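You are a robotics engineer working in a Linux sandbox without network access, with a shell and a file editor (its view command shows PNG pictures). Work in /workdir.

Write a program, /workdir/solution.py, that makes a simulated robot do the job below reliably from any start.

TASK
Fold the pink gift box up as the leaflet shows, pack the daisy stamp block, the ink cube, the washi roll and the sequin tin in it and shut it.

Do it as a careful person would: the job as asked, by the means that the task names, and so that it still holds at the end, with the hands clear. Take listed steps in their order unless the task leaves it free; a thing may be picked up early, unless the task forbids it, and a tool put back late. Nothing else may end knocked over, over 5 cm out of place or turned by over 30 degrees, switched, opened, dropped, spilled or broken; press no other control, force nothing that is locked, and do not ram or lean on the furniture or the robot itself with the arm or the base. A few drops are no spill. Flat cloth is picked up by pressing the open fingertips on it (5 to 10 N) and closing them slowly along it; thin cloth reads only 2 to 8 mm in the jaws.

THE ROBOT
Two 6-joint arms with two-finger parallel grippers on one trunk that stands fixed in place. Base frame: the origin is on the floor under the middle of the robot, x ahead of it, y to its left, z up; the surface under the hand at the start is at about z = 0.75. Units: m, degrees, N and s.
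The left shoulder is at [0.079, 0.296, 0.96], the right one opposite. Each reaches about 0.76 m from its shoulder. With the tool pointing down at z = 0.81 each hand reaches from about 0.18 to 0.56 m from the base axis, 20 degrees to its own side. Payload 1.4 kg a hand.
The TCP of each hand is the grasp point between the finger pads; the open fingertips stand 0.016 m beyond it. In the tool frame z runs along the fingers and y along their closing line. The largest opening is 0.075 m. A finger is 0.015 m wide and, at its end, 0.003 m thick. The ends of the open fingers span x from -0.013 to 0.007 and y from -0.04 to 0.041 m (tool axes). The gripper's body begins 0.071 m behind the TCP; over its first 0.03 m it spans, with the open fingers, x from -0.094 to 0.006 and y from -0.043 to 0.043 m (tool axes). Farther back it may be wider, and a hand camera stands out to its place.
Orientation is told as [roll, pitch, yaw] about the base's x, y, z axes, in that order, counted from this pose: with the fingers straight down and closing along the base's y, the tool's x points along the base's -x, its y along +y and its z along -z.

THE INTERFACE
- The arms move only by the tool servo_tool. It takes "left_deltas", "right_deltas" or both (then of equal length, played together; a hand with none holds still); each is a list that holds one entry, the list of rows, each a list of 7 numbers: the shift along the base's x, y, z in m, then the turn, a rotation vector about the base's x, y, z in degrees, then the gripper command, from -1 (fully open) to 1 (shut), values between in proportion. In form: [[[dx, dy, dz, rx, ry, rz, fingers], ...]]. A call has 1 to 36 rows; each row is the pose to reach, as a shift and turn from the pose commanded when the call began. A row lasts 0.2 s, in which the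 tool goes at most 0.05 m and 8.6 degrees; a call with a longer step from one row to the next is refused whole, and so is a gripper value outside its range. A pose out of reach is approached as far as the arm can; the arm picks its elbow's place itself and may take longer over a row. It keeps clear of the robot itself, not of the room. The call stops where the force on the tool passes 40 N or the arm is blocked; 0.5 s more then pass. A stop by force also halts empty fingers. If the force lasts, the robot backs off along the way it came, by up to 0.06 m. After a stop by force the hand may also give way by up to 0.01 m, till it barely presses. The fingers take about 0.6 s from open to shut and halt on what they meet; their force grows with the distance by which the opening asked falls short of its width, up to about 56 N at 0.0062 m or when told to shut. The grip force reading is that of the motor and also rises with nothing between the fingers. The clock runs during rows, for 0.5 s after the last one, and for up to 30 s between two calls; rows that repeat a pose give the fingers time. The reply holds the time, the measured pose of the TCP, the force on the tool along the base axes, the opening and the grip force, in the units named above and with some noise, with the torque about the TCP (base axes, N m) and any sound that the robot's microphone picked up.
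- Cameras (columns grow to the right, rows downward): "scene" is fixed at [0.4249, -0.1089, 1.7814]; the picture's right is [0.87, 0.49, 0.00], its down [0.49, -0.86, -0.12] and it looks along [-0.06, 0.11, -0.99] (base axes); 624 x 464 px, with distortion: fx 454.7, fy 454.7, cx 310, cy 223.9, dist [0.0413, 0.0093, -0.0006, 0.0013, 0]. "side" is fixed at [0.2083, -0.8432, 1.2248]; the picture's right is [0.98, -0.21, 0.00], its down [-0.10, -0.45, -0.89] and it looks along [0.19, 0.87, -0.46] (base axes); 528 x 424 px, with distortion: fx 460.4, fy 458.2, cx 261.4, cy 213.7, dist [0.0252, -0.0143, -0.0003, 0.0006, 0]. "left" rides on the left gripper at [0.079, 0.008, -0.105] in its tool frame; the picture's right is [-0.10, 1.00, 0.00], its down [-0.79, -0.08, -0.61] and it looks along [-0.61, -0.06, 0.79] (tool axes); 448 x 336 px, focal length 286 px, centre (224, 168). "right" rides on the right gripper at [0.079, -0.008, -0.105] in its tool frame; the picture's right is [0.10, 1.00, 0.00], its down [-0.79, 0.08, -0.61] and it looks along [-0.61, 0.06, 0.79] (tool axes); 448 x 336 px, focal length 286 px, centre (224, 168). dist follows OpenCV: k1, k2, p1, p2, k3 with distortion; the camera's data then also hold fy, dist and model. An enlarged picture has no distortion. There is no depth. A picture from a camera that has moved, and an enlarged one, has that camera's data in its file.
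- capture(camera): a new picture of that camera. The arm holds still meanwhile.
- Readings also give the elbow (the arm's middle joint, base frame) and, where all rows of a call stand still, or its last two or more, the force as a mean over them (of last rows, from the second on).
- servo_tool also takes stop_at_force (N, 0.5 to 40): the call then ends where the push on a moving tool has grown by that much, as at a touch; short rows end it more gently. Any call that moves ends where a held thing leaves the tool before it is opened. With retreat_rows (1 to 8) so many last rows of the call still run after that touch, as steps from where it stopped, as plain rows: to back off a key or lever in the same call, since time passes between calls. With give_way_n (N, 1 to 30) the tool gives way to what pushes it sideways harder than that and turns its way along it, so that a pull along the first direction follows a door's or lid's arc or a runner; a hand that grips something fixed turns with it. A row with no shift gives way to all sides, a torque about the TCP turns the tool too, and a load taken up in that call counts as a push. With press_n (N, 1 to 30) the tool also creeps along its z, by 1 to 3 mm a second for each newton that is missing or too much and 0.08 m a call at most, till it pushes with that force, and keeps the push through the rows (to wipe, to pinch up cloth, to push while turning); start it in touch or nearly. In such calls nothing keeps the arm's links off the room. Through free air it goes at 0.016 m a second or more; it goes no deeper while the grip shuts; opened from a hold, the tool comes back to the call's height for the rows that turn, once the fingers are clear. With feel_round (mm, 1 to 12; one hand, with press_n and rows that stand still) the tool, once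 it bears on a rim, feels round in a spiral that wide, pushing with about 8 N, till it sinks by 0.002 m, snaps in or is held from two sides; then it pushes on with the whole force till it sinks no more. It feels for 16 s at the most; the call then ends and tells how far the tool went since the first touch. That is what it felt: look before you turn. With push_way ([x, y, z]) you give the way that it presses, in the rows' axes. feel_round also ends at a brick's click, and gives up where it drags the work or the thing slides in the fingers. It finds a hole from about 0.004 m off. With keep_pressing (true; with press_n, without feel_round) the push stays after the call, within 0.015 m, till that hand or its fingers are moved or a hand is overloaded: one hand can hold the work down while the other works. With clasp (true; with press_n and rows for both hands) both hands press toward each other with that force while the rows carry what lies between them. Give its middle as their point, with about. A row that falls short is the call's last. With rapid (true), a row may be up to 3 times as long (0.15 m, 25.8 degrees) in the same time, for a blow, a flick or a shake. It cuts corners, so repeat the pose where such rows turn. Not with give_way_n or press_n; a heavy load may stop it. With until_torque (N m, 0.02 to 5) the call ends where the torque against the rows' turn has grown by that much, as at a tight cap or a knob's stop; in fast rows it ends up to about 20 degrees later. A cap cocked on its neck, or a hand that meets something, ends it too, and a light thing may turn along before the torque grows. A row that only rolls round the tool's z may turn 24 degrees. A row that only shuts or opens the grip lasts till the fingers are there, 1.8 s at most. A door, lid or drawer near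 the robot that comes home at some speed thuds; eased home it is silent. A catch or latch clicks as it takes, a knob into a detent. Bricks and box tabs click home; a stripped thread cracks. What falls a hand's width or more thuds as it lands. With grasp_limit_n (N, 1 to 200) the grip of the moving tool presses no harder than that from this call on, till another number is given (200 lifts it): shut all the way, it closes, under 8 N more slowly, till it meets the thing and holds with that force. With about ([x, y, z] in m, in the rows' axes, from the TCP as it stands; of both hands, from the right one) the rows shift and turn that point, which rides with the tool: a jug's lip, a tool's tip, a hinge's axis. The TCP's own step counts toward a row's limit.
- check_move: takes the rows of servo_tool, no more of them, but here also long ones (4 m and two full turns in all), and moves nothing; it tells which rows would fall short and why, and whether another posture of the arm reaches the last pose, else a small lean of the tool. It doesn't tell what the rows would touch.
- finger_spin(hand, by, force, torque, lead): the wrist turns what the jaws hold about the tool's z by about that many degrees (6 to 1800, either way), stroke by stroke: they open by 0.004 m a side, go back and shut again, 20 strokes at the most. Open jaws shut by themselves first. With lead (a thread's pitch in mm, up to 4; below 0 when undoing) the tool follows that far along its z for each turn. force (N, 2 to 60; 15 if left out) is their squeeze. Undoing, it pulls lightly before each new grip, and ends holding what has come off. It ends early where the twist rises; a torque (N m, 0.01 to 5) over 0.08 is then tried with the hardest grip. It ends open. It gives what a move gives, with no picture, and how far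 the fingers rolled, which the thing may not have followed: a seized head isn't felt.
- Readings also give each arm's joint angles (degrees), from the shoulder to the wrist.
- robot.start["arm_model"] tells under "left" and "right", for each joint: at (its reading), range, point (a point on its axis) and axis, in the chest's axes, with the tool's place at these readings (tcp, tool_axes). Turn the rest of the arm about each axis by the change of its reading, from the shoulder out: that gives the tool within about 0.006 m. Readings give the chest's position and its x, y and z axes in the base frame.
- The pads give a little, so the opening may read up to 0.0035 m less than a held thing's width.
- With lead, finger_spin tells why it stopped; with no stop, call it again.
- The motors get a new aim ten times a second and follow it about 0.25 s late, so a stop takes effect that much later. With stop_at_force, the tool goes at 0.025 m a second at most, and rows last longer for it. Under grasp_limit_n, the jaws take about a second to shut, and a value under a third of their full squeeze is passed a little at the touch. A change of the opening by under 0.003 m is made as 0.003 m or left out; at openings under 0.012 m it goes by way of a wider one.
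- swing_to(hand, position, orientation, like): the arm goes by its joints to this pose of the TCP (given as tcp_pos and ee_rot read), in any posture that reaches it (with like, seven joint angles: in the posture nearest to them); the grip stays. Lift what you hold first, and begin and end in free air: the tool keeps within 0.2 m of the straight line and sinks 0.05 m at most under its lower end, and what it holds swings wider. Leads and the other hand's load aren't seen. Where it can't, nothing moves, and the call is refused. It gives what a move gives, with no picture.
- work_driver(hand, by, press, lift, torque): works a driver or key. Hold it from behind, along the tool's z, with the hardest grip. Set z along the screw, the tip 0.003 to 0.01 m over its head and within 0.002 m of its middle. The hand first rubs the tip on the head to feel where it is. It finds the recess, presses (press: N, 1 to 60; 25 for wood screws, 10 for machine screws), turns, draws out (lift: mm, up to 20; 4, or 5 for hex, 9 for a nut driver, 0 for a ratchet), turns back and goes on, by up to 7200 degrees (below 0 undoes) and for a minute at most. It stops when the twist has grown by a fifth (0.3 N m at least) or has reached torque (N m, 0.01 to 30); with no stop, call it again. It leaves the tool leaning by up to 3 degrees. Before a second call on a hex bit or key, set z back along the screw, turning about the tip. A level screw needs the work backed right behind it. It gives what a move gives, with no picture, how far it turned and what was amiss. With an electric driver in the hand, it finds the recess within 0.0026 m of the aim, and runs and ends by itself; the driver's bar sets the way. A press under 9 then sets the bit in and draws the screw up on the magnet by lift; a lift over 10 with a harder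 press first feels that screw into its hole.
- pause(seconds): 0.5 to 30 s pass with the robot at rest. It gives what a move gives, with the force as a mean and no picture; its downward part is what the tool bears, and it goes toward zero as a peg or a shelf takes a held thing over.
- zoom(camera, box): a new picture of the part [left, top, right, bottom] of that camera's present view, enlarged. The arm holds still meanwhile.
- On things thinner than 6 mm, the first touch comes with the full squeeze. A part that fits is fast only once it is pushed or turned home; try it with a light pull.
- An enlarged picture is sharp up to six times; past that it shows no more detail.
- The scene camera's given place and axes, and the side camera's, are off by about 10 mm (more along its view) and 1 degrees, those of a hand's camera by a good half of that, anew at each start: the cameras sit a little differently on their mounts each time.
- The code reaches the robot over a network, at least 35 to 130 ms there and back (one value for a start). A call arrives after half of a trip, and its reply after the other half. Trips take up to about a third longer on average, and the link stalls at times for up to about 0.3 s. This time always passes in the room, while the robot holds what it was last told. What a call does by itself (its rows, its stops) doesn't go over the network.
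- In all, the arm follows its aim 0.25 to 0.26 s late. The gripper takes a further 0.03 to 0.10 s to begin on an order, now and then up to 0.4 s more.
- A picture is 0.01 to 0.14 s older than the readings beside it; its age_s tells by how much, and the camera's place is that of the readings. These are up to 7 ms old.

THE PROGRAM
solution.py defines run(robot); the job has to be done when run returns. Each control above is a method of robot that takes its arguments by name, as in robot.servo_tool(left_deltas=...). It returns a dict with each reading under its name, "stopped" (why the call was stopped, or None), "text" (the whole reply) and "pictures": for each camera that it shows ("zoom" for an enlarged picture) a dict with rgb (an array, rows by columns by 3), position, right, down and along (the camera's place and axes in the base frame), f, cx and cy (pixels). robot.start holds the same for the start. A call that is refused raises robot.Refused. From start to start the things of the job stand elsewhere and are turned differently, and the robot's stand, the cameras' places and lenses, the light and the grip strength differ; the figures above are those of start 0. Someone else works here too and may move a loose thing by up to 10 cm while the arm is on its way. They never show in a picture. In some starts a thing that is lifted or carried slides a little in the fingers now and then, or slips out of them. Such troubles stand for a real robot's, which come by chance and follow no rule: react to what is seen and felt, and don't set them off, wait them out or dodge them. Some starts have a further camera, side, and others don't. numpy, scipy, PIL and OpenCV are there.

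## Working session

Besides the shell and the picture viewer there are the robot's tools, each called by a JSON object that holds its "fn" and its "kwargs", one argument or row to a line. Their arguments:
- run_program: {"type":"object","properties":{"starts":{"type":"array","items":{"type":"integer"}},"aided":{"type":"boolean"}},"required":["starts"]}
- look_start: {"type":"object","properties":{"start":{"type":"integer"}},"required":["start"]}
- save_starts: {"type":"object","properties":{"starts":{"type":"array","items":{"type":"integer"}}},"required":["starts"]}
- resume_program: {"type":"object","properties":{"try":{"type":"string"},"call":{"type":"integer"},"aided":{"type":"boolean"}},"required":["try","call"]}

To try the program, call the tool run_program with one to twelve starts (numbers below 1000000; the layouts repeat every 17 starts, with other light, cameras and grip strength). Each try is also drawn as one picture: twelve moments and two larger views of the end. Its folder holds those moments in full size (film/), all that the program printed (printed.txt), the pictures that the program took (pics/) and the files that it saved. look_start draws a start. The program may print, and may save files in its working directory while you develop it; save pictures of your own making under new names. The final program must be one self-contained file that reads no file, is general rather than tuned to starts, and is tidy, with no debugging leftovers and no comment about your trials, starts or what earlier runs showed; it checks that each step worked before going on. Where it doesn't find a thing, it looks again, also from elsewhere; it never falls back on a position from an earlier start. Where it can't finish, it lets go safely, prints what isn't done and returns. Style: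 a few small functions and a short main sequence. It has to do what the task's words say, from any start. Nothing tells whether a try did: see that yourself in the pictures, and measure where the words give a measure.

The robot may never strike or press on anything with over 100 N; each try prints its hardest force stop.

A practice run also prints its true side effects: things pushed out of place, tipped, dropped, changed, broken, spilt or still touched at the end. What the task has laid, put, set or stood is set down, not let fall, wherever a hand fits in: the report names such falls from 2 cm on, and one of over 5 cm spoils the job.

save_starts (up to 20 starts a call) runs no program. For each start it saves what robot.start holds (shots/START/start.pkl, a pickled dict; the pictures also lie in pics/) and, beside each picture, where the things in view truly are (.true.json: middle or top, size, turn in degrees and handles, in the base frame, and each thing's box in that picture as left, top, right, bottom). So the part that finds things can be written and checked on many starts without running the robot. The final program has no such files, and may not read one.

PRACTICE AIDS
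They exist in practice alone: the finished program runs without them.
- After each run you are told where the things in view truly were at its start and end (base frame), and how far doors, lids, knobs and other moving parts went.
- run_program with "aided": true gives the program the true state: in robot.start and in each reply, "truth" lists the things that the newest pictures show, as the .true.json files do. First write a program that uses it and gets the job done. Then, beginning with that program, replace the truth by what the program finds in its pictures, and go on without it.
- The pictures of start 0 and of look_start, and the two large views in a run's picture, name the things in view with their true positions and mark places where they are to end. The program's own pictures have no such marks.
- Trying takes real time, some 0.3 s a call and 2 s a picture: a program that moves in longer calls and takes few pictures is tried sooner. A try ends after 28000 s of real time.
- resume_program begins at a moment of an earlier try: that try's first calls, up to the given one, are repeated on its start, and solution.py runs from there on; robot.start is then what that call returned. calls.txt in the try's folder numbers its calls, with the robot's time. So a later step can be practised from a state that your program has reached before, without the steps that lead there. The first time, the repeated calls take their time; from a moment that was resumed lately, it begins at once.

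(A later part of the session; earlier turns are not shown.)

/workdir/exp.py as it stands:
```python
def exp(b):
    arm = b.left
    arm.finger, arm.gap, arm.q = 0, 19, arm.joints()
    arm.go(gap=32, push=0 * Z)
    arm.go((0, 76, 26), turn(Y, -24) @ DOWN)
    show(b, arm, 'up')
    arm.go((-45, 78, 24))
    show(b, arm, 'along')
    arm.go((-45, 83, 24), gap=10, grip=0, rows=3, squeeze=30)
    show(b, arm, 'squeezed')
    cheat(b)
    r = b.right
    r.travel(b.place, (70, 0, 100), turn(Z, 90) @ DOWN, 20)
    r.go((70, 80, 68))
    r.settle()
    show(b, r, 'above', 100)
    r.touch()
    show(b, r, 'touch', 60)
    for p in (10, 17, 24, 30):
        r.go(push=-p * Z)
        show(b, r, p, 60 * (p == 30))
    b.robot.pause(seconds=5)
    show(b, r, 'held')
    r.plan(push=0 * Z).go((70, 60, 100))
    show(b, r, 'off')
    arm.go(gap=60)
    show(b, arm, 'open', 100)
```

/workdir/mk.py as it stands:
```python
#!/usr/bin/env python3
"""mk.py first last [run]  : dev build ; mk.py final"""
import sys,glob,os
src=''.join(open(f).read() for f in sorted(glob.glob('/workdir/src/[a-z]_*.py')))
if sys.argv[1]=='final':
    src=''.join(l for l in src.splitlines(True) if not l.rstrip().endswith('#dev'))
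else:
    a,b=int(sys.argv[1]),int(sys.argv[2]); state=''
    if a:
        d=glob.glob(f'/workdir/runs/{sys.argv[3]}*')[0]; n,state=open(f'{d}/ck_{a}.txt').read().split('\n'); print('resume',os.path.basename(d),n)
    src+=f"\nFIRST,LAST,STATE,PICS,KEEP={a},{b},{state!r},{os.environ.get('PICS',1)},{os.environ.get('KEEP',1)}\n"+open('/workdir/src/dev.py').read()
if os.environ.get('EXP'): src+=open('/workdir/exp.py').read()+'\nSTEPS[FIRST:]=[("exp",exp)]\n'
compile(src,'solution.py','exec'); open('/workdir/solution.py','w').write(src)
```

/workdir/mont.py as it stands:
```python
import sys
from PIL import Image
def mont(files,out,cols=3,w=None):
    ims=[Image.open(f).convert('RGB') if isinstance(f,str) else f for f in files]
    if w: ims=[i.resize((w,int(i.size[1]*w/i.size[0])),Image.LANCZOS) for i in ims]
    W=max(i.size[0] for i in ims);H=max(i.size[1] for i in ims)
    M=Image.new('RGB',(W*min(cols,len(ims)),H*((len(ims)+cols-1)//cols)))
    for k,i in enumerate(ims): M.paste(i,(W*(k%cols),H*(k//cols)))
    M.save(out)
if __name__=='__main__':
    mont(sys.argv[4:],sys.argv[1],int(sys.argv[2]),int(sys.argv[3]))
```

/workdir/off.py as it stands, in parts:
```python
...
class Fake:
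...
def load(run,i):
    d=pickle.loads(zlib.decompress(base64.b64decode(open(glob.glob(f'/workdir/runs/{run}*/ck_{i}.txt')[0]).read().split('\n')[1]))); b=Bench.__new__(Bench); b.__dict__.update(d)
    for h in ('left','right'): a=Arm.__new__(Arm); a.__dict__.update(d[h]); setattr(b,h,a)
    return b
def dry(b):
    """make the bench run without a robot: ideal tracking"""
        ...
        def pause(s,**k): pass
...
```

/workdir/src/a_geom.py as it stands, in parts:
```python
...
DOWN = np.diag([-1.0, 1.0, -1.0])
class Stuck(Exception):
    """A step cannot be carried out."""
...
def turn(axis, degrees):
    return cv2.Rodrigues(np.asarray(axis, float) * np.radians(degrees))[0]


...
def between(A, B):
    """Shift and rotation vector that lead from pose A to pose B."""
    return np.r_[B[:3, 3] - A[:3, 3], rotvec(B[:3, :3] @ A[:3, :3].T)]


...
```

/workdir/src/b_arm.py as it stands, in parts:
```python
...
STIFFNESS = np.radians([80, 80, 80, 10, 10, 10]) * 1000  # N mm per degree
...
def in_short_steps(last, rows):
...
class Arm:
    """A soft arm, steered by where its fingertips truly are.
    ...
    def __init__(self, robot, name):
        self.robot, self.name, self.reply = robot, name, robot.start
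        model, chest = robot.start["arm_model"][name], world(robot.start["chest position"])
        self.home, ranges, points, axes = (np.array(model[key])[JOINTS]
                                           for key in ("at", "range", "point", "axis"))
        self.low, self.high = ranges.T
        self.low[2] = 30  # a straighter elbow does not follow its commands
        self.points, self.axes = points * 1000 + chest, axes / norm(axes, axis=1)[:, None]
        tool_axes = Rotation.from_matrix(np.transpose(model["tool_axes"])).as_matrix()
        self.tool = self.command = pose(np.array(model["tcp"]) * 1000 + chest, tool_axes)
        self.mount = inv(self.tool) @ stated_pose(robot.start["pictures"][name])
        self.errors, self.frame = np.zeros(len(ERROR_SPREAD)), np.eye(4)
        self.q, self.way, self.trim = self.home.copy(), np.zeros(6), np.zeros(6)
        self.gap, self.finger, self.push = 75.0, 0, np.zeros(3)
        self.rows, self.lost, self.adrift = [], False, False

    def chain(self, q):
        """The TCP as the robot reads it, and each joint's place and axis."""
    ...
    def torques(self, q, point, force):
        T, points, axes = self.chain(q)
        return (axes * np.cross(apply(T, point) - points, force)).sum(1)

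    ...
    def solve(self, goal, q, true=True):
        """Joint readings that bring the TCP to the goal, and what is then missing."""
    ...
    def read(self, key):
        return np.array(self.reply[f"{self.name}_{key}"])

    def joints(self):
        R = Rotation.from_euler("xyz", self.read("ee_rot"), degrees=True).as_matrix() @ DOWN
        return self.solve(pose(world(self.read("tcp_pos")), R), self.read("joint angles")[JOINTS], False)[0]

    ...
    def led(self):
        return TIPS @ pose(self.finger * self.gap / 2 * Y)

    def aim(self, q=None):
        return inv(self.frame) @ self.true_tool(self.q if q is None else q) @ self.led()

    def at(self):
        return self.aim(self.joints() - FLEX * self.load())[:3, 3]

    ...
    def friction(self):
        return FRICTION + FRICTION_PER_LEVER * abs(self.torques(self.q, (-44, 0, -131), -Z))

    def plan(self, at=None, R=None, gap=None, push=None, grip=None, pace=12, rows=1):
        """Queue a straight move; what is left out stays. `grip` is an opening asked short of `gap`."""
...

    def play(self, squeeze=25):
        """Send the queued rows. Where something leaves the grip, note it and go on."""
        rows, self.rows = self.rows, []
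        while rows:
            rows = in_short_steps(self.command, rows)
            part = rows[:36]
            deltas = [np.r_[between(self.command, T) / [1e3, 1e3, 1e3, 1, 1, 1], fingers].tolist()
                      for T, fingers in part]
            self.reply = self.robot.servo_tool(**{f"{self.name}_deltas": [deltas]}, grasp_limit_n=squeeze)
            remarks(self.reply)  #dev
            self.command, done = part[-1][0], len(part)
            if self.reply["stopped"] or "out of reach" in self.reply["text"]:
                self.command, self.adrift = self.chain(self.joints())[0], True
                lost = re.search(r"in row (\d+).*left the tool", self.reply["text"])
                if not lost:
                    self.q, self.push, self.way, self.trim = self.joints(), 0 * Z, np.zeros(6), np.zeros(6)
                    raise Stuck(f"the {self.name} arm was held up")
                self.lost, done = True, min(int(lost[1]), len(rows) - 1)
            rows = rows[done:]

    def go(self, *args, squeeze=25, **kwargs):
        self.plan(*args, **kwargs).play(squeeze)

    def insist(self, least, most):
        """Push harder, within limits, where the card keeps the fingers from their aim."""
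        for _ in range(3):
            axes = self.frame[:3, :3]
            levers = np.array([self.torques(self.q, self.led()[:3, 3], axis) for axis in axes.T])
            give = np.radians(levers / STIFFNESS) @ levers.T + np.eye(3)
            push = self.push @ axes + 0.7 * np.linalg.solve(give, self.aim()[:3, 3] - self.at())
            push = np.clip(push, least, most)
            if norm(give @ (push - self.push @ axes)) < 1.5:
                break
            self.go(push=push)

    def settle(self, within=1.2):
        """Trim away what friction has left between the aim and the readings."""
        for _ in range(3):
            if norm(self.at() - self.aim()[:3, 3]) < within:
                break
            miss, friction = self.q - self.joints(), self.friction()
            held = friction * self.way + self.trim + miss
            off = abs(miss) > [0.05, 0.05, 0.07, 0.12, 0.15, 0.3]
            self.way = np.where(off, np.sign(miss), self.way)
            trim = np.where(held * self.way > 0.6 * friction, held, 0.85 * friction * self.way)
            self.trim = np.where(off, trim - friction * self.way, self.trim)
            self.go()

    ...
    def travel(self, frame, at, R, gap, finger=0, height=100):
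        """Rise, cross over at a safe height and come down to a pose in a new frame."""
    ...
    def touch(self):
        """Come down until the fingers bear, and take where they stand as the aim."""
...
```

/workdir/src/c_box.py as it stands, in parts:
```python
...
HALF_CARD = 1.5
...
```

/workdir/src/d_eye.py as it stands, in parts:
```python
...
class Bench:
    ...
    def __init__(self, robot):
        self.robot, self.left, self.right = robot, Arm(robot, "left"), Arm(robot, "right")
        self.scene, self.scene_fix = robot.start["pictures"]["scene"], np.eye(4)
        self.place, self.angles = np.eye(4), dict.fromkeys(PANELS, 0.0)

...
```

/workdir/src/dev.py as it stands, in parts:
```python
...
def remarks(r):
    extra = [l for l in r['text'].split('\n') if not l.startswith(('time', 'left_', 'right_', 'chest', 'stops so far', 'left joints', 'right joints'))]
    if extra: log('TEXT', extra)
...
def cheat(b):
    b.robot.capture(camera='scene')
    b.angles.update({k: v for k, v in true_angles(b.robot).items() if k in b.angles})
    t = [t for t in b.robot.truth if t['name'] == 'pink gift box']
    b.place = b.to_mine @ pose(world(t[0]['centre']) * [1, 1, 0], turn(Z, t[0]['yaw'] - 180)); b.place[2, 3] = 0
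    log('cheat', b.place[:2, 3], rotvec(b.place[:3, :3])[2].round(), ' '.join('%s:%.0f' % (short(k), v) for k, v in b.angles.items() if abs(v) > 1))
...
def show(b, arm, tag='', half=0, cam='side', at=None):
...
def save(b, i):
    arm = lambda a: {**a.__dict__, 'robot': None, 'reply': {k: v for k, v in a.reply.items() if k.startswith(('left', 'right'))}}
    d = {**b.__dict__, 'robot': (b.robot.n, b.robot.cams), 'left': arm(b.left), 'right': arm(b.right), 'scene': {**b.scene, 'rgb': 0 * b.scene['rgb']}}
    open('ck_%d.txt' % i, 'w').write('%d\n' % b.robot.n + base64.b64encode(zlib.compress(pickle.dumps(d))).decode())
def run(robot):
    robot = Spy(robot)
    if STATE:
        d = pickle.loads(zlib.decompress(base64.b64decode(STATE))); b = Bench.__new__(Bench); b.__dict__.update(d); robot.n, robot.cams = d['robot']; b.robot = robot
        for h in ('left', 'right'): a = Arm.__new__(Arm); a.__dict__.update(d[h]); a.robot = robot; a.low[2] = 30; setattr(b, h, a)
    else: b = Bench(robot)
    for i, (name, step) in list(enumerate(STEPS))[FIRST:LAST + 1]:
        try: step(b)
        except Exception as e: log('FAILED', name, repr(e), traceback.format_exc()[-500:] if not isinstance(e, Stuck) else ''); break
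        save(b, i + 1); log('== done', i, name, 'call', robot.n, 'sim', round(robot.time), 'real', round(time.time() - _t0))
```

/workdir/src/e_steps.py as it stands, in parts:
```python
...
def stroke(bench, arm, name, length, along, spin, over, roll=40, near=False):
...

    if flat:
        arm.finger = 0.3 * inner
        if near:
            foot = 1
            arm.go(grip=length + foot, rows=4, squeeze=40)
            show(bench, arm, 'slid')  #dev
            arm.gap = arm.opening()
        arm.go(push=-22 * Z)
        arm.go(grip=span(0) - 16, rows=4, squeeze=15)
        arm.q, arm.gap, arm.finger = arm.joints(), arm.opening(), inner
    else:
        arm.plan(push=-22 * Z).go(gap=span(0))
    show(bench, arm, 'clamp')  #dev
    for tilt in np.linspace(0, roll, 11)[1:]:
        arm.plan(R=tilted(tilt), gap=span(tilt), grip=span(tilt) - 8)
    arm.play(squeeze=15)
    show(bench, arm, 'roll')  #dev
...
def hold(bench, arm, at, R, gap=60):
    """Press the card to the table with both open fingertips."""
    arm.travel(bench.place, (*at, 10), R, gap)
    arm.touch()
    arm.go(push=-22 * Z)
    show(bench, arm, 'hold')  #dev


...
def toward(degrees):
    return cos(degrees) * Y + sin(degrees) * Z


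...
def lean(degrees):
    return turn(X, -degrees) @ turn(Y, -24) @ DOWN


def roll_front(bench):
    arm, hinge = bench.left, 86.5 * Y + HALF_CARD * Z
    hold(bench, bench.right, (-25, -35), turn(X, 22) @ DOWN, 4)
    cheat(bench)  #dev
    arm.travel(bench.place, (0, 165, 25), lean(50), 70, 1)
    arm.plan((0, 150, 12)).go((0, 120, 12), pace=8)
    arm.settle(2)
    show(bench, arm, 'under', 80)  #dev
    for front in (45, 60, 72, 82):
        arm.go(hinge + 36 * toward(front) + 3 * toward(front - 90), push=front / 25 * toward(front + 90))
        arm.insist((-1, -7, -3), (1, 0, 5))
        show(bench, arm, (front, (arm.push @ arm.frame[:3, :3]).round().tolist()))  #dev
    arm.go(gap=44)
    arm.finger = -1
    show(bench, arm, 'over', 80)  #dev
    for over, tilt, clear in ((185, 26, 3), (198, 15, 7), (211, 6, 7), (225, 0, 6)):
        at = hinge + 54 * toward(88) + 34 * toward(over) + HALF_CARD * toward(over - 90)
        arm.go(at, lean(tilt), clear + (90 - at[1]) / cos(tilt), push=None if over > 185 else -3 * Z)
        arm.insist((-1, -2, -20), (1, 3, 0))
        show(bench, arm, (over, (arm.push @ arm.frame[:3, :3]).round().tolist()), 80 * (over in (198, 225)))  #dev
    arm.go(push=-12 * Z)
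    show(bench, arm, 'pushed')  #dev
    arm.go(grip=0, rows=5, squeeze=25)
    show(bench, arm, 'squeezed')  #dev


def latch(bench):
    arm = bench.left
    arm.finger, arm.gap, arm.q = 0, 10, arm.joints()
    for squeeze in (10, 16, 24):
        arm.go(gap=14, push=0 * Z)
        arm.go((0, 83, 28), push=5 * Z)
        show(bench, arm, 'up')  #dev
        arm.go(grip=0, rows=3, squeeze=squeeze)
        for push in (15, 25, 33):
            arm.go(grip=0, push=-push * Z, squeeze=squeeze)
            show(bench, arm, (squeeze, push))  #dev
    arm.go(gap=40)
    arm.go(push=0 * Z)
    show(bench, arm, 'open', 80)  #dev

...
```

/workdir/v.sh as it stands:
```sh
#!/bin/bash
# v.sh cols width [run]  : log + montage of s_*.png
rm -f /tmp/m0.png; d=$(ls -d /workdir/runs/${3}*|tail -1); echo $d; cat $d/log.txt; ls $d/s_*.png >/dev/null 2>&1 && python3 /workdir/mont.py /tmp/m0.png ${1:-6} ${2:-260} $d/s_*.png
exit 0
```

{"fn": "resume_program", "kwargs": {
  "try": "050_start9",
  "call": 350,
  "aided": true
}}

```text
start 9: the program ran to its end; ended at 699 s after 7 calls; force stops 0; side effects: kit box front is still touched; kit box inner is still touched; picture: runs/052_start9/film.png
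truly, at the start (base frame, m): pink gift box middle [0.398, -0.153, 0.751], turned -177.0 degrees; daisy stamp block middle [0.499, 0.195, 0.768], turned -88.0 degrees; pink gift box inside top [0.398, -0.155, 0.753], turned -177.0 degrees; ink cube middle [0.497, 0.115, 0.768], turned -98.0 degrees; washi roll middle [0.409, 0.198, 0.768], turned 88.0 degrees; sequin tin middle [0.407, 0.118, 0.767], turned -82.0 degrees; order board middle [0.453, 0.156, 0.754], turned -92.0 degrees; pink gift box right front ear middle [0.272, -0.047, 0.751], turned to -0.0 degrees (shut 90.0, open 0.0); pink gift box right side middle [0.278, -0.16, 0.751], turned to 0.0 degrees (shut 90.0, open 0.0); pink gift box front wall middle [0.392, -0.043, 0.751], turned to -0.0 degrees (shut 90.0, open 0.0); pink gift box wall top middle [0.391, -0.015, 0.751], turned to -0.0 degrees (shut 90.0, open 0.0); pink gift box inner wall middle [0.389, 0.012, 0.751], turned to 0.0 degrees (shut 90.0, open 0.0); pink gift box right back ear middle [0.284, -0.27, 0.751], turned to 0.0 degrees (shut 90.0, open 0.0); pink gift box back wall middle [0.404, -0.264, 0.751], turned to -0.0 degrees (shut 90.0, open 0.0); pink gift box left front ear middle [0.513, -0.035, 0.751], turned to -0.0 degrees (shut 90.0, open 0.0); pink gift box left side middle [0.519, -0.147, 0.751], turned to 0.0 degrees (shut 90.0, open 0.0)
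truly, at the end (base frame, m): pink gift box middle [0.402, -0.227, 0.752], turned 169.0 degrees; daisy stamp block middle [0.499, 0.195, 0.768], turned -88.0 degrees; pink gift box inside top [0.401, -0.228, 0.754], turned 169.0 degrees; ink cube middle [0.497, 0.115, 0.768], turned -98.0 degrees; washi roll middle [0.409, 0.198, 0.768], turned 88.0 degrees; sequin tin middle [0.407, 0.118, 0.767], turned -82.0 degrees; pink gift box wall top middle [0.418, -0.144, 0.802], turned to 55.4 degrees (shut 90.0, open 0.0); pink gift box inner wall middle [0.417, -0.148, 0.78], turned to 122.5 degrees (shut 90.0, open 0.0); pink gift box front wall middle [0.418, -0.142, 0.776], turned to 90.6 degrees (shut 90.0, open 0.0); pink gift box right side middle [0.306, -0.208, 0.776], turned to 87.7 degrees (shut 90.0, open 0.0); pink gift box left front ear middle [0.485, -0.157, 0.777], turned to 90.0 degrees (shut 90.0, open 0.0); pink gift box left side middle [0.498, -0.245, 0.776], turned to 87.7 degrees (shut 90.0, open 0.0); pink gift box left back ear middle [0.455, -0.323, 0.778], turned to 85.9 degrees (shut 90.0, open 0.0); pink gift box right back ear middle [0.317, -0.296, 0.778], turned to 88.1 degrees (shut 90.0, open 0.0); pink gift box back wall middle [0.381, -0.335, 0.753], turned to -0.8 degrees (shut 90.0, open 0.0); gift box leaflet middle [0.691, -0.169, 0.883], turned -92.0 degrees
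truly, parts that move: pink gift box right front ear turns from 90 (shut) to 0 (open) degrees: -0 at the start, -0 to -0 on the way, -0 at the end; pink gift box right side turns from 90 (shut) to 0 (open) degrees: 0 at the start, 0 to 87.7 on the way, 87.7 at the end; pink gift box front wall turns from 90 (shut) to 0 (open) degrees: -0 at the start, -0 to 90.6 on the way, 90.6 at the end; pink gift box wall top turns from 90 (shut) to 0 (open) degrees: -0 at the start, -0 to 55.4 on the way, 55.4 at the end; pink gift box inner wall turns from 90 (shut) to 0 (open) degrees: 0 at the start, 0 to 127.5 on the way, 122.5 at the end; pink gift box right back ear turns from 90 (shut) to 0 (open) degrees: 0 at the start, 0 to 88.1 on the way, 88.1 at the end; pink gift box back wall turns from 90 (shut) to 0 (open) degrees: -0 at the start, -0.8 to -0 on the way, -0.8 at the end; pink gift box left front ear turns from 90 (shut) to 0 (open) degrees: -0 at the start, -0 to 90 on the way, 90 at the end
```

```bash
cd /workdir && ./v.sh 4 390
```

```text
/workdir/runs/052_start9
up l [-2 74 16] e [ -2  -2 -10] F [-2  2 -9] Ty-0.1 o33/6 box [0 0 0 0 0] fbe:86 fs:87 front:89 inner:122 nbe:88 ns:87 top:21
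TEXT ['stopped in row 4 (left hand): the held thing left the tool; the commanded pose is now the measured one']
along l [-32  72  31] e [13 -6  7] F [ 1  0 -1] Ty-0.0 o32/1 box [0 0 0 0 0] front:87 inner:117 top:20
squeezed l [-33  79  30] e [12 -4  6] F [ 3 -2  1] Ty-0.1 o16/26 box [-1  1  0  0  0] front:90 inner:127 top:32
cheat [ 393.  -223.4] -11.0 front:90 top:33 inner:127 fs:87 ffe:86 fbe:86 ns:87 nfe:78 nbe:88
TEXT ['right hand out of reach, approached as far as the arm can: row 22 (row 22: joint 4 at its end (1 is at the shoulder); short by 0.011 m and 7.0 degrees)']
FAILED exp Stuck('the right arm was held up') 
```

View /tmp/m0.png

```text
The path /tmp/m0.png does not exist. Please provide a valid path.
```

```bash
cd /workdir && tail -32 runs/052*/rows.txt && python3 - <<'EOF'
exec(open('off.py').read())
s=Fake(9).start; print(np.array(s['arm_model']['right']['range']))
b=dry(load('050',9)); r=b.right
qs=[]
old=Arm.queue
def q2(s,q,grip=None):
    old(s,q,grip); lead = s.friction() * s.way + s.trim; print(q, q+lead)
Arm.queue=q2
r.travel(b.place, (70, 0, 100), turn(Z, 90) @ DOWN, 20)
print(r.errors)
EOF
```

```text
 [0.3742, -0.1647, 0.8089] [-6.7, -31.2, -5.4] [58.6, 56.7, 0.0, 61.9, 36.1, 110.0, 46.9] [2.3, -3.0, 1.3]
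357 right 698.9 None 
 [[ 14.7  14.9  34.2   5.5  -2.   -1.2   0.9]
 [ 29.4  29.9  68.4  11.   -4.   -2.3   0.9]
 [ 31.1  30.7  92.3  11.   -4.   -2.5   0.9]
 [ 30.6  31.9 122.3  11.   -3.9  -2.7   0.9]
 [ 28.1  33.1 146.8  11.   -3.9  -2.9   0.9]
 [ 26.6  33.6 156.2  11.   -3.8  -2.9   0.9]
 [ 23.4  29.9 144.1   9.1  -2.3  -0.9   0.5]
 [ 24.8  29.7 142.8   8.4  -2.4   1.6   0.5]
 [ 28.   29.3 142.8   7.4  -3.1   5.6   0.5]
 [ 32.5  28.8 142.8   6.   -3.9  11.1   0.5]
 [ 38.4  28.4 142.8   4.4  -4.8  17.8   0.5]
 [ 45.7  28.2 142.7   2.6  -5.7  25.5   0.5]
 [ 50.   28.4 142.7   1.7  -6.1  29.7   0.5]
 [ 54.3  28.6 142.6   0.8  -6.5  33.9   0.5]
 [ 59.1  29.2 142.5  -0.1  -6.9  38.3   0.5]
 [ 63.8  29.8 142.4  -1.1  -7.2  42.7   0.5]
 [ 68.9  30.9 142.3  -1.9  -7.5  47.1   0.5]
 [ 74.   31.9 142.2  -2.8  -7.7  51.5   0.5]
 [ 79.   33.4 142.   -3.6  -7.9  55.8   0.5]
 [ 84.1  34.9 141.9  -4.4  -8.   60.    0.5]
 [ 93.7  38.7 141.6  -5.8  -8.2  67.9   0.5]
 [102.3  42.7 141.4  -7.   -8.1  74.8   0.5]
 [109.4  46.7 141.2  -7.9  -8.   80.6   0.5]
 [114.7  50.  141.   -8.6  -7.9  84.8   0.5]
 [117.9  52.2 140.9  -9.   -7.8  87.4   0.5]
 [119.   53.  140.9  -9.1  -7.7  88.3   0.5]
 [119.   53.  140.9  -9.1  -7.7  88.3   0.5]
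 [119.   53.  140.9  -9.1  -7.7  88.3   0.5]
 [119.   53.  140.9  -9.1  -7.7  88.3   0.5]] 
 [0.4658, -0.2278, 0.9129] [14.1, -4.5, 53.1] [9.1, 49.1, 0.0, 50.6, 87.0, 76.8, -45.4] [-4.4, -0.7, -1.9]
[[-148.  173.]
 [ -88.  118.]
 [   0.    0.]
 [   2.  175.]
 [ -88.   88.]
 [   2.  178.]
 [-118.  118.]]
[ -6.2  33.6 114.1  31.1  67.2   8.5] [ -6.5  32.5 113.4  31.9  66.3   7.7]
[ -6.1  30.5 112.4  35.9  67.2   8.5] [ -6.3  29.4 111.6  36.7  66.3   8. ]
[ -6.1  26.7 110.2  41.8  67.2   8.6] [ -6.2  25.6 109.4  42.6  66.3   8.4]
[ -6.1  23.6 108.5  46.6  67.2   8.6] [ -6.   22.5 107.7  47.4  66.3   8.7]
[ -6.1  22.4 107.8  48.4  67.2   8.6] [ -6.   21.4 107.   49.2  66.3   8.9]
[ -5.9  22.6 107.5  48.6  67.5   7.9] [ -5.5  23.4 106.7  49.4  68.4   7. ]
[ -5.3  23.  106.5  49.2  68.1   5.9] [ -5.   24.1 105.7  50.   69.    5. ]
[ -4.4  23.8 105.   50.1  69.1   2.6] [ -4.1  24.8 104.1  50.9  70.    1.7]
[ -3.2  24.8 102.9  51.3  70.5  -1.8] [ -2.9  25.9 102.   52.2  71.4  -2.7]
[ -1.8  26.  100.4  52.8  72.2  -7.1] [-1.4 27.1 99.5 53.6 73.1 -8. ]
[ -0.1  27.5  97.5  54.3  74.1 -13.3] [  0.3  28.6  96.6  55.1  75.  -14.2]
[  1.7  29.1  94.5  55.9  76.1 -19.9] [  2.1  30.3  93.6  56.7  77.  -20.8]
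[  3.6  30.9  91.4  57.4  78.3 -26.8] [  3.9  32.1  90.5  58.2  79.2 -27.7]
[  5.5  32.7  88.4  58.8  80.5 -33.7] [  5.8  33.9  87.5  59.6  81.3 -34.6]
[  7.3  34.4  85.5  60.1  82.5 -40.4] [  7.6  35.6  84.6  60.9  83.4 -41.3]
[  8.9  36.   82.9  61.3  84.4 -46.5] [  9.3  37.2  82.   62.1  85.3 -47.4]
[ 10.4  37.4  80.7  62.2  86.1 -51.8] [ 10.8  38.7  79.8  63.   87.  -52.7]
[ 11.6  38.6  78.9  63.   87.5 -56.3] [ 12.   39.9  78.   63.8  88.3 -57.2]
[ 12.5  39.5  77.6  63.5  88.5 -59.5] [ 12.9  40.8  76.7  64.3  89.4 -60.4]
[ 13.   40.   76.8  63.8  89.1 -61.5] [ 13.4  41.3  75.9  64.6  90.  -62.4]
[ 13.2  40.2  76.5  63.9  89.3 -62.2] [ 13.6  41.5  75.6  64.7  90.2 -63.1]
[ 13.2  40.2  76.5  63.9  89.3 -62.2] [ 13.6  41.5  75.6  64.7  90.2 -63.1]
[ 13.2  40.2  76.5  63.9  89.3 -62.2] [ 13.6  41.5  75.6  64.7  90.2 -63.1]
[ 13.2  40.2  76.5  63.9  89.3 -62.2] [ 13.6  41.5  75.6  64.7  90.2 -63.1]
[ 0.  -0.   0.9 -0.8  0.5 -3.6  0.  -0.1  0.1  0.2  0.1  0.  -4.5  6.6 10.4  0.2 -1.6 -0.3  0.2 -0.1  0.  -0.5 -0.1 -0. ]
```

```bash
cd /workdir && python3 - <<'EOF'
import re
p='src/b_arm.py'; s=open(p).read()
a=s.index('    def play(self'); b=s.index('    def go(self')
s=s[:a]+'''    def play(self, squeeze=25):
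        """Send the queued rows. Where something leaves the grip, note it and go on."""
        rows, self.rows, self.squeeze, stops = self.rows, [], squeeze, 0
        while rows:
            rows = in_short_steps(self.command, rows)
            part, self.last_row = rows[:36], rows[-1]
            deltas = [np.r_[between(self.command, T) / [1e3, 1e3, 1e3, 1, 1, 1], fingers].tolist()
                      for T, fingers in part]
            self.other.reply, before = self.reply, self.command
            self.reply = self.robot.servo_tool(**{f"{self.name}_deltas": [deltas]}, grasp_limit_n=squeeze)
            remarks(self.reply)  #dev
            self.command, done = part[-1][0], len(part)
            if self.reply["stopped"] or "out of reach" in self.reply["text"]:
                done, stops = int(re.search(r"rows? (\\d+)|$", self.reply["text"])[1] or done), stops + 1
                self.recover([before, *(T for T, _ in part)][done - 1:done + 1])
                if stops > 3 or not re.search("left the tool|blocked", self.reply["text"]):
                    self.q, self.push, self.way, self.trim = self.joints(), 0 * Z, np.zeros(6), np.zeros(6)
                    self.last_row = self.command, part[done - 1][1]
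                    raise Stuck(f"the {self.name} arm was held up")
                done -= 1
            self.other.reply, rows = self.reply, rows[done:]

    def recover(self, step):
        """A stop sets both arms' commands to where they stood; the moving one has run on a little since."""
        first, last = (self.solve(T, self.q, False)[0] for T in step)
        run_on = np.clip(1.25 * (last - first), -self.friction(), self.friction()) * bool(self.reply["stopped"])
        self.command, self.adrift = self.chain(self.joints() - run_on)[0], True
        if self.reply["stopped"]:
            other = self.other
            other.command, other.adrift, other.rows = other.chain(other.joints())[0], True, [other.last_row]
            other.reply, reply = self.reply, self.reply
            other.play(other.squeeze)
            self.reply = reply

'''+s[b:]
s=s.replace("self.rows, self.lost, self.adrift = [], False, False","self.rows, self.last_row, self.squeeze, self.adrift, self.other = [], (self.tool, -1), 25, False, None")
open(p,'w').write(s)
p='src/d_eye.py'; s=open(p).read()
s=s.replace('''        self.scene, self.scene_fix = robot''','''        self.left.other, self.right.other = self.right, self.left
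        self.scene, self.scene_fix = robot''')
open(p,'w').write(s)
p='src/dev.py'; s=open(p).read()
s=s.replace("'robot': None, 'reply'","'robot': None, 'other': None, 'reply'")
s=s.replace("a.low[2] = 30; setattr(b, h, a)\n","a.low[2] = 30; setattr(b, h, a); a.__dict__.setdefault('last_row', (a.command, 1 - a.gap / 37.5)); a.__dict__.setdefault('squeeze', 25)\n        b.left.other, b.right.other = b.right, b.left; b.left.reply = b.right.reply = robot.start if 'left_tcp_pos' in robot.start else b.left.reply\n")
open(p,'w').write(s)
EOF
EXP=1 ./mk.py 9 9 050
```

```text
resume 050_start9 350
```

{"fn": "resume_program", "kwargs": {
  "try": "050_start9",
  "call": 350,
  "aided": true
}}

```text
start 9: the program ran to its end; ended at 709 s after 18 calls; force stops 0; side effects: kit box front is still touched; kit box roll is still touched; kit box inner is still touched; picture: runs/053_start9/film.png
truly, at the start (base frame, m): pink gift box middle [0.398, -0.153, 0.751], turned -177.0 degrees; daisy stamp block middle [0.499, 0.195, 0.768], turned -88.0 degrees; pink gift box inside top [0.398, -0.155, 0.753], turned -177.0 degrees; ink cube middle [0.497, 0.115, 0.768], turned -98.0 degrees; washi roll middle [0.409, 0.198, 0.768], turned 88.0 degrees; sequin tin middle [0.407, 0.118, 0.767], turned -82.0 degrees; order board middle [0.453, 0.156, 0.754], turned -92.0 degrees; pink gift box right front ear middle [0.272, -0.047, 0.751], turned to -0.0 degrees (shut 90.0, open 0.0); pink gift box right side middle [0.278, -0.16, 0.751], turned to 0.0 degrees (shut 90.0, open 0.0); pink gift box front wall middle [0.392, -0.043, 0.751], turned to -0.0 degrees (shut 90.0, open 0.0); pink gift box wall top middle [0.391, -0.015, 0.751], turned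 to -0.0 degrees (shut 90.0, open 0.0); pink gift box inner wall middle [0.389, 0.012, 0.751], turned to 0.0 degrees (shut 90.0, open 0.0); pink gift box right back ear middle [0.284, -0.27, 0.751], turned to 0.0 degrees (shut 90.0, open 0.0); pink gift box back wall middle [0.404, -0.264, 0.751], turned to -0.0 degrees (shut 90.0, open 0.0); pink gift box left front ear middle [0.513, -0.035, 0.751], turned to -0.0 degrees (shut 90.0, open 0.0); pink gift box left side middle [0.519, -0.147, 0.751], turned to 0.0 degrees (shut 90.0, open 0.0)
truly, at the end (base frame, m): pink gift box middle [0.396, -0.222, 0.753], turned 169.0 degrees; daisy stamp block middle [0.499, 0.195, 0.768], turned -88.0 degrees; pink gift box inside top [0.396, -0.223, 0.755], turned 169.0 degrees; ink cube middle [0.497, 0.115, 0.768], turned -98.0 degrees; washi roll middle [0.409, 0.198, 0.768], turned 88.0 degrees; sequin tin middle [0.407, 0.118, 0.767], turned -82.0 degrees; pink gift box inner wall middle [0.412, -0.142, 0.779], turned to 120.9 degrees (shut 90.0, open 0.0); pink gift box front wall middle [0.413, -0.137, 0.776], turned to 90.6 degrees (shut 90.0, open 0.0); pink gift box wall top middle [0.412, -0.139, 0.801], turned to 58.4 degrees (shut 90.0, open 0.0); pink gift box left front ear middle [0.479, -0.153, 0.776], turned to 90.0 degrees (shut 90.0, open 0.0); pink gift box left side middle [0.492, -0.24, 0.778], turned to 88.2 degrees (shut 90.0, open 0.0); pink gift box right side middle [0.301, -0.203, 0.778], turned to 88.2 degrees (shut 90.0, open 0.0); pink gift box left back ear middle [0.449, -0.318, 0.78], turned to 85.9 degrees (shut 90.0, open 0.0); pink gift box right back ear middle [0.311, -0.29, 0.78], turned to 88.1 degrees (shut 90.0, open 0.0); gift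 box leaflet middle [0.691, -0.169, 0.883], turned -92.0 degrees; pink gift box back wall middle [0.375, -0.331, 0.755], turned to -1.4 degrees (shut 90.0, open 0.0)
truly, parts that move: pink gift box right front ear turns from 90 (shut) to 0 (open) degrees: -0 at the start, -0 to -0 on the way, -0 at the end; pink gift box right side turns from 90 (shut) to 0 (open) degrees: 0 at the start, 0 to 88.2 on the way, 88.2 at the end; pink gift box front wall turns from 90 (shut) to 0 (open) degrees: -0 at the start, -0 to 90.6 on the way, 90.6 at the end; pink gift box wall top turns from 90 (shut) to 0 (open) degrees: -0 at the start, -0 to 58.4 on the way, 58.4 at the end; pink gift box inner wall turns from 90 (shut) to 0 (open) degrees: 0 at the start, 0 to 128.3 on the way, 120.9 at the end; pink gift box right back ear turns from 90 (shut) to 0 (open) degrees: 0 at the start, 0 to 88.1 on the way, 88.1 at the end; pink gift box back wall turns from 90 (shut) to 0 (open) degrees: -0 at the start, -1.4 to -0 on the way, -1.4 at the end; pink gift box left front ear turns from 90 (shut) to 0 (open) degrees: -0 at the start, -0 to 90 on the way, 90 at the end
```

```bash
cd /workdir && ./v.sh 4 390
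```

```text
/workdir/runs/053_start9
up l [-2 73 14] e [ -2  -3 -12] F [-1  1 -8] Ty-0.0 o33/5 box [0 0 0 0 0] fbe:86 fs:87 front:89 inner:122 nbe:88 ns:87 top:21
along l [-23  71  22] e [22 -7 -2] F [ 7 -5 -3] Ty-0.1 o32/3 box [-2  2  0  1  0] inner:123 top:20
squeezed l [-25  79  23] e [20 -4 -1] F [ 6 -4  0] Ty-0.1 o16/16 box [-2  2  0  1  0] front:90 inner:128 top:35
cheat [ 392.  -222.4] -10.0 front:90 top:36 inner:128 fs:88 ffe:86 fbe:86 ns:88 nfe:78 nbe:88
above r [69 80 68] e [-1  0  0] F [-3 -2  1] Ty0.0 o20/0 box [-7  1  3 -1  2] back:-1 ffe:90 inner:122 top:58
touch r [71 80 54] e [0 0 0] F [1 1 4] Ty0.0 o20/0 box [-7  2  3 -1  1] 
10 r [70 80 55] e [0 0 1] F [ 1  0 11] Ty0.1 o20/0 box [-8  2  3 -1  1] 
TEXT ['right hand out of reach, approached as far as the arm can: row 2 (row 2: the arm would meet the other arm; short by 0.013 m and 1.0 degrees)']
FAILED exp Stuck('the right arm was held up') 
```

View /tmp/m0.png

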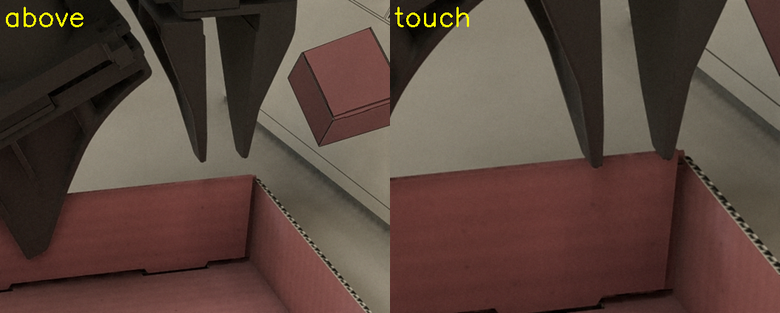

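```bash
cd /workdir && python3 - <<'EOF'
s=open('exp.py').read()
s=s.replace("arm.go(gap=32, push=0 * Z)","arm.go(gap=44, push=0 * Z)").replace("(-45, 78, 24)","(-55, 76, 28)").replace("(-45, 83, 24)","(-55, 83, 24)")
s=s.replace("(70, 0, 100), turn(Z, 90) @ DOWN, 20","(78, 0, 100), turn(Z, 90) @ DOWN, 0").replace("(70, 80, 68)","(78, 80, 68)")
open('exp.py','w').write(s)
EOF
EXP=1 ./mk.py 9 9 050
```

```text
resume 050_start9 350
```

{"fn": "resume_program", "kwargs": {
  "try": "050_start9",
  "call": 350,
  "aided": true
}}

```text
start 9: the program ran to its end; ended at 710 s after 20 calls; force stops 0; side effects: kit box front is still touched; kit box roll is still touched; kit box inner is still touched; kit box left side is still touched; picture: runs/054_start9/film.png
truly, at the start (base frame, m): pink gift box middle [0.398, -0.153, 0.751], turned -177.0 degrees; daisy stamp block middle [0.499, 0.195, 0.768], turned -88.0 degrees; pink gift box inside top [0.398, -0.155, 0.753], turned -177.0 degrees; ink cube middle [0.497, 0.115, 0.768], turned -98.0 degrees; washi roll middle [0.409, 0.198, 0.768], turned 88.0 degrees; sequin tin middle [0.407, 0.118, 0.767], turned -82.0 degrees; order board middle [0.453, 0.156, 0.754], turned -92.0 degrees; pink gift box right front ear middle [0.272, -0.047, 0.751], turned to -0.0 degrees (shut 90.0, open 0.0); pink gift box right side middle [0.278, -0.16, 0.751], turned to 0.0 degrees (shut 90.0, open 0.0); pink gift box front wall middle [0.392, -0.043, 0.751], turned to -0.0 degrees (shut 90.0, open 0.0); pink gift box wall top middle [0.391, -0.015, 0.751], turned to -0.0 degrees (shut 90.0, open 0.0); pink gift box inner wall middle [0.389, 0.012, 0.751], turned to 0.0 degrees (shut 90.0,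 open 0.0); pink gift box right back ear middle [0.284, -0.27, 0.751], turned to 0.0 degrees (shut 90.0, open 0.0); pink gift box back wall middle [0.404, -0.264, 0.751], turned to -0.0 degrees (shut 90.0, open 0.0); pink gift box left front ear middle [0.513, -0.035, 0.751], turned to -0.0 degrees (shut 90.0, open 0.0); pink gift box left side middle [0.519, -0.147, 0.751], turned to 0.0 degrees (shut 90.0, open 0.0)
truly, at the end (base frame, m): pink gift box middle [0.374, -0.207, 0.753], turned 170.0 degrees; daisy stamp block middle [0.499, 0.195, 0.768], turned -88.0 degrees; pink gift box inside top [0.374, -0.209, 0.754], turned 170.0 degrees; ink cube middle [0.497, 0.115, 0.768], turned -98.0 degrees; washi roll middle [0.409, 0.198, 0.768], turned 88.0 degrees; sequin tin middle [0.407, 0.118, 0.767], turned -82.0 degrees; pink gift box inner wall middle [0.387, -0.135, 0.799], turned to 113.9 degrees (shut 90.0, open 0.0); pink gift box front wall middle [0.39, -0.117, 0.777], turned to 79.9 degrees (shut 90.0, open 0.0); pink gift box wall top middle [0.391, -0.113, 0.804], turned to 4.5 degrees (shut 90.0, open 0.0); pink gift box left front ear middle [0.456, -0.136, 0.778], turned to 88.4 degrees (shut 90.0, open 0.0); pink gift box left side middle [0.471, -0.223, 0.776], turned to 86.7 degrees (shut 90.0, open 0.0); pink gift box right side middle [0.278, -0.191, 0.778], turned to 86.7 degrees (shut 90.0, open 0.0); pink gift box left back ear middle [0.431, -0.303, 0.777], turned to 85.9 degrees (shut 90.0, open 0.0); pink gift box right back ear middle [0.291, -0.278, 0.779], turned to 88.1 degrees (shut 90.0, open 0.0); pink gift box back wall middle [0.356, -0.316, 0.753], turned to 0.2 degrees (shut 90.0, open 0.0); gift box leaflet middle [0.691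, -0.169, 0.883], turned -92.0 degrees
truly, parts that move: pink gift box right front ear turns from 90 (shut) to 0 (open) degrees: -0 at the start, -0 to -0 on the way, -0 at the end; pink gift box right side turns from 90 (shut) to 0 (open) degrees: 0 at the start, 0 to 87.6 on the way, 86.7 at the end; pink gift box front wall turns from 90 (shut) to 0 (open) degrees: -0 at the start, -0 to 90.5 on the way, 79.9 at the end; pink gift box wall top turns from 90 (shut) to 0 (open) degrees: -0 at the start, -0 to 36 on the way, 4.5 at the end; pink gift box inner wall turns from 90 (shut) to 0 (open) degrees: 0 at the start, 0 to 127.5 on the way, 113.9 at the end; pink gift box right back ear turns from 90 (shut) to 0 (open) degrees: 0 at the start, 0 to 88.1 on the way, 88.1 at the end; pink gift box back wall turns from 90 (shut) to 0 (open) degrees: -0 at the start, -0 to 0.2 on the way, 0.2 at the end; pink gift box left front ear turns from 90 (shut) to 0 (open) degrees: -0 at the start, -0 to 88.4 on the way, 88.4 at the end
```

```bash
cd /workdir && ./v.sh 4 390
```

```text
/workdir/runs/054_start9
up l [ 1 72 21] e [ 1 -4 -5] F [ 3 -3 -1] Ty0.0 o44/4 box [0 0 0 0 0] fbe:86 fs:86 front:82 inner:105 nbe:88 ns:86 top:15
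along l [-22  74  23] e [33 -2 -5] F [10 -4  0] Ty0.1 o45/7 box [-9  6  0  5  0] front:79 inner:103 top:14
squeezed l [-22  75  22] e [33 -8 -2] F [ 8 -6 -1] Ty0.2 o43/29 box [-9  6  0  5  0] inner:112 top:4
cheat [ 386.  -216.4] -6.0 front:80 top:4 inner:112 fs:86 ffe:86 fbe:86 ns:86 nfe:78 nbe:88
above r [77 81 69] e [-1  1  1] F [-3 -2  0] Ty0.0 o0/23 box [-23  10   2  -3   1] ffe:88 inner:114
touch [78.7 80.7 48.8] [78. 80. 44.] [-1.3 -0.1  4. ]
touch r [79 81 49] e [0 0 0] F [-1  0  4] Ty0.0 o0/23 box [-24  10   2  -4   1] fs:87 ns:87
10 r [78 80 49] e [0 0 0] F [-1 -2 13] Ty0.0 o0/23 box [-25   9   2  -4   1] 
TEXT ['right hand out of reach, approached as far as the arm can: row 1 (row 1: the arm would meet the other arm; short by 0.012 m and 1.0 degrees)']
FAILED exp Stuck('the right arm was held up') 
```

View /tmp/m0.png

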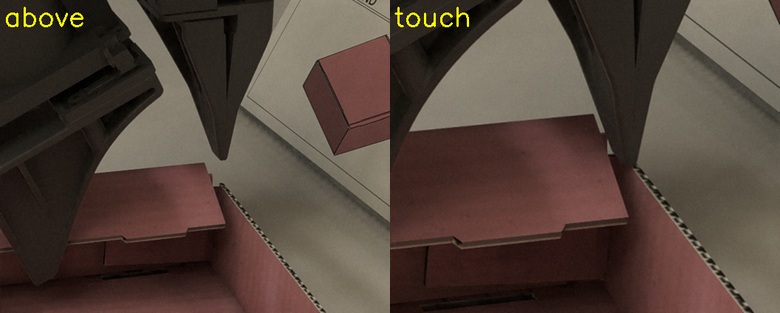

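```bash
cd /workdir && python3 - <<'EOF'
p='src/b_arm.py'; s=open(p).read()
a=s.index('    def insist(self'); b=s.index('    def settle(self')
s=s[:a]+'''    def follow(self, at, R=None, gap=None, more=0, least=-8, most=8):
        """A short move that pushes harder, within limits, as far as the card has kept the fingers from their aim."""
        axes = self.frame[:3, :3]
        levers = np.array([self.torques(self.q, self.led()[:3, 3], axis) for axis in axes.T])
        give = np.radians(levers / STIFFNESS) @ levers.T + np.eye(3)
        push = self.push @ axes + more + np.linalg.solve(give, self.aim()[:3, 3] - self.at())
        self.go(at, R, gap, np.clip(push, least, most))

'''+s[b:]
open(p,'w').write(s)
p='src/e_steps.py'; s=open(p).read()
a=s.index('def roll_front'); b=s.index('STEPS =')
s=s[:a]+'''def roll_front(bench):
    arm, hinge = bench.left, np.array([-35, 86.5, HALF_CARD])
    hold(bench, bench.right, (-35, -40), turn(X, 22) @ DOWN, 4)
    cheat(bench)  #dev
    arm.travel(bench.place, hinge + (0, 80, 24), lean(60), 70, 1)
    arm.plan(hinge + (0, 64, 11)).go(hinge + (0, 36, 11), pace=8)
    arm.settle(2)
    show(bench, arm, 'under')  #dev
    limits, before = dict(least=(-1.5, -8, -14), most=(1.5, 2, 5)), 0 * Z
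    for tilt in range(58, -1, -2):
        front = np.interp(tilt, (40, 44, 60), (86, 80, 25))
        outer = hinge + 36 * toward(front) + 4 * toward(front - 90)
        corner = hinge + 54.8 * toward(front) - outer
        reach = np.interp(tilt, (0, 36), (32, 38))
        across = corner @ toward(180 - tilt)
        gap = np.interp(tilt, (36, 46), (across + np.sqrt(reach ** 2 - corner @ corner + across ** 2), 62))
        push = 0.06 * front * toward(front + 90)
        arm.follow(outer, lean(tilt), gap, push - before, **limits)
        before = push
        show(bench, arm, (tilt, (arm.push @ arm.frame[:3, :3]).round().astype(int).tolist()))  #dev
    for z in range(34, 17, -3):
        arm.follow((hinge[0], 90, z), gap=12 + 0.4 * z, least=(-1.5, -5, -22), most=(1.5, 2, 5))
        show(bench, arm, (z, (arm.push @ arm.frame[:3, :3]).round().astype(int).tolist()))  #dev
    arm.go(gap=10, push=0 * Z, grip=0, rows=10, squeeze=35)
    show(bench, arm, 'squeezed', 80)  #dev


def latch(bench):
    arm = bench.right
    arm.travel(bench.place, (60, 0, 100), turn(Z, 90) @ DOWN, 75, 1)
    cheat(bench)  #dev
    arm.frame = bench.place
    arm.go((65, 80, 68))
    arm.settle()
    show(bench, arm, 'above', 100)  #dev
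    bench.left.go(grip=0, squeeze=10)
    arm.touch()
    show(bench, arm, 'touch', 60)  #dev
    for push in (10, 17, 24, 30):
        arm.go(push=-push * Z)
        show(bench, arm, push, 60 * (push == 30))  #dev
    bench.robot.pause(seconds=5)
    show(bench, arm, 'held')  #dev
    arm.plan(push=0 * Z).go((65, 60, 100))
    show(bench, arm, 'off')  #dev
    bench.left.go(gap=20)
    show(bench, bench.left, 'open', 100)  #dev


'''+s[b:]
s=s.replace("    arm.go(push=-22 * Z)\n    show(bench, arm, 'hold')","    arm.go(push=-27 * Z)\n    show(bench, arm, 'hold')")
open(p,'w').write(s)
EOF
./mk.py 8 9 049
```

```text
resume 049_start9 300
```

{"fn": "resume_program", "kwargs": {
  "try": "049_start9",
  "call": 300,
  "aided": true
}}

```text
start 9: the program ran to its end; ended at 715 s after 70 calls; force stops 0; side effects: kit box front is still touched; kit box roll is still touched; kit box inner is still touched; picture: runs/055_start9/film.png
truly, at the start (base frame, m): pink gift box middle [0.398, -0.153, 0.751], turned -177.0 degrees; daisy stamp block middle [0.499, 0.195, 0.768], turned -88.0 degrees; pink gift box inside top [0.398, -0.155, 0.753], turned -177.0 degrees; ink cube middle [0.497, 0.115, 0.768], turned -98.0 degrees; washi roll middle [0.409, 0.198, 0.768], turned 88.0 degrees; sequin tin middle [0.407, 0.118, 0.767], turned -82.0 degrees; order board middle [0.453, 0.156, 0.754], turned -92.0 degrees; pink gift box right front ear middle [0.272, -0.047, 0.751], turned to -0.0 degrees (shut 90.0, open 0.0); pink gift box right side middle [0.278, -0.16, 0.751], turned to 0.0 degrees (shut 90.0, open 0.0); pink gift box front wall middle [0.392, -0.043, 0.751], turned to -0.0 degrees (shut 90.0, open 0.0); pink gift box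 wall top middle [0.391, -0.015, 0.751], turned to -0.0 degrees (shut 90.0, open 0.0); pink gift box inner wall middle [0.389, 0.012, 0.751], turned to 0.0 degrees (shut 90.0, open 0.0); pink gift box right back ear middle [0.284, -0.27, 0.751], turned to 0.0 degrees (shut 90.0, open 0.0); pink gift box back wall middle [0.404, -0.264, 0.751], turned to -0.0 degrees (shut 90.0, open 0.0); pink gift box left front ear middle [0.513, -0.035, 0.751], turned to -0.0 degrees (shut 90.0, open 0.0); pink gift box left side middle [0.519, -0.147, 0.751], turned to 0.0 degrees (shut 90.0, open 0.0)
truly, at the end (base frame, m): pink gift box middle [0.406, -0.227, 0.752], turned 168.0 degrees; daisy stamp block middle [0.499, 0.195, 0.768], turned -88.0 degrees; pink gift box inside top [0.406, -0.229, 0.753], turned 168.0 degrees; ink cube middle [0.497, 0.115, 0.768], turned -98.0 degrees; washi roll middle [0.409, 0.198, 0.768], turned 88.0 degrees; sequin tin middle [0.407, 0.118, 0.767], turned -82.0 degrees; pink gift box right front ear middle [0.357, -0.132, 0.777], turned to 90.0 degrees (shut 90.0, open 0.0); pink gift box wall top middle [0.423, -0.146, 0.801], turned to 55.9 degrees (shut 90.0, open 0.0); pink gift box inner wall middle [0.423, -0.15, 0.78], turned to 121.0 degrees (shut 90.0, open 0.0); pink gift box front wall middle [0.424, -0.143, 0.776], turned to 90.5 degrees (shut 90.0, open 0.0); pink gift box left front ear middle [0.49, -0.16, 0.777], turned to 90.0 degrees (shut 90.0, open 0.0); pink gift box left side middle [0.502, -0.247, 0.776], turned to 87.8 degrees (shut 90.0, open 0.0); pink gift box right side middle [0.311, -0.207, 0.776], turned to 87.8 degrees (shut 90.0, open 0.0); gift box leaflet middle [0.691, -0.169, 0.883], turned -92.0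 degrees; pink gift box right back ear middle [0.32, -0.295, 0.777], turned to 88.1 degrees (shut 90.0, open 0.0); pink gift box left back ear middle [0.458, -0.325, 0.777], turned to 85.9 degrees (shut 90.0, open 0.0)
truly, parts that move: pink gift box right front ear turns from 90 (shut) to 0 (open) degrees: -0 at the start, -0 to 100 on the way, 90 at the end; pink gift box right side turns from 90 (shut) to 0 (open) degrees: 0 at the start, 0 to 87.8 on the way, 87.8 at the end; pink gift box front wall turns from 90 (shut) to 0 (open) degrees: -0 at the start, -0 to 90.7 on the way, 90.5 at the end; pink gift box wall top turns from 90 (shut) to 0 (open) degrees: -0 at the start, -0 to 55.9 on the way, 55.9 at the end; pink gift box inner wall turns from 90 (shut) to 0 (open) degrees: 0 at the start, 0 to 128.6 on the way, 121 at the end; pink gift box right back ear turns from 90 (shut) to 0 (open) degrees: 0 at the start, 0 to 88.1 on the way, 88.1 at the end; pink gift box back wall turns from 90 (shut) to 0 (open) degrees: -0 at the start, -0.9 to -0 on the way, -0.9 at the end; pink gift box left front ear turns from 90 (shut) to 0 (open) degrees: -0 at the start, -0 to 91.6 on the way, 90 at the end
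```

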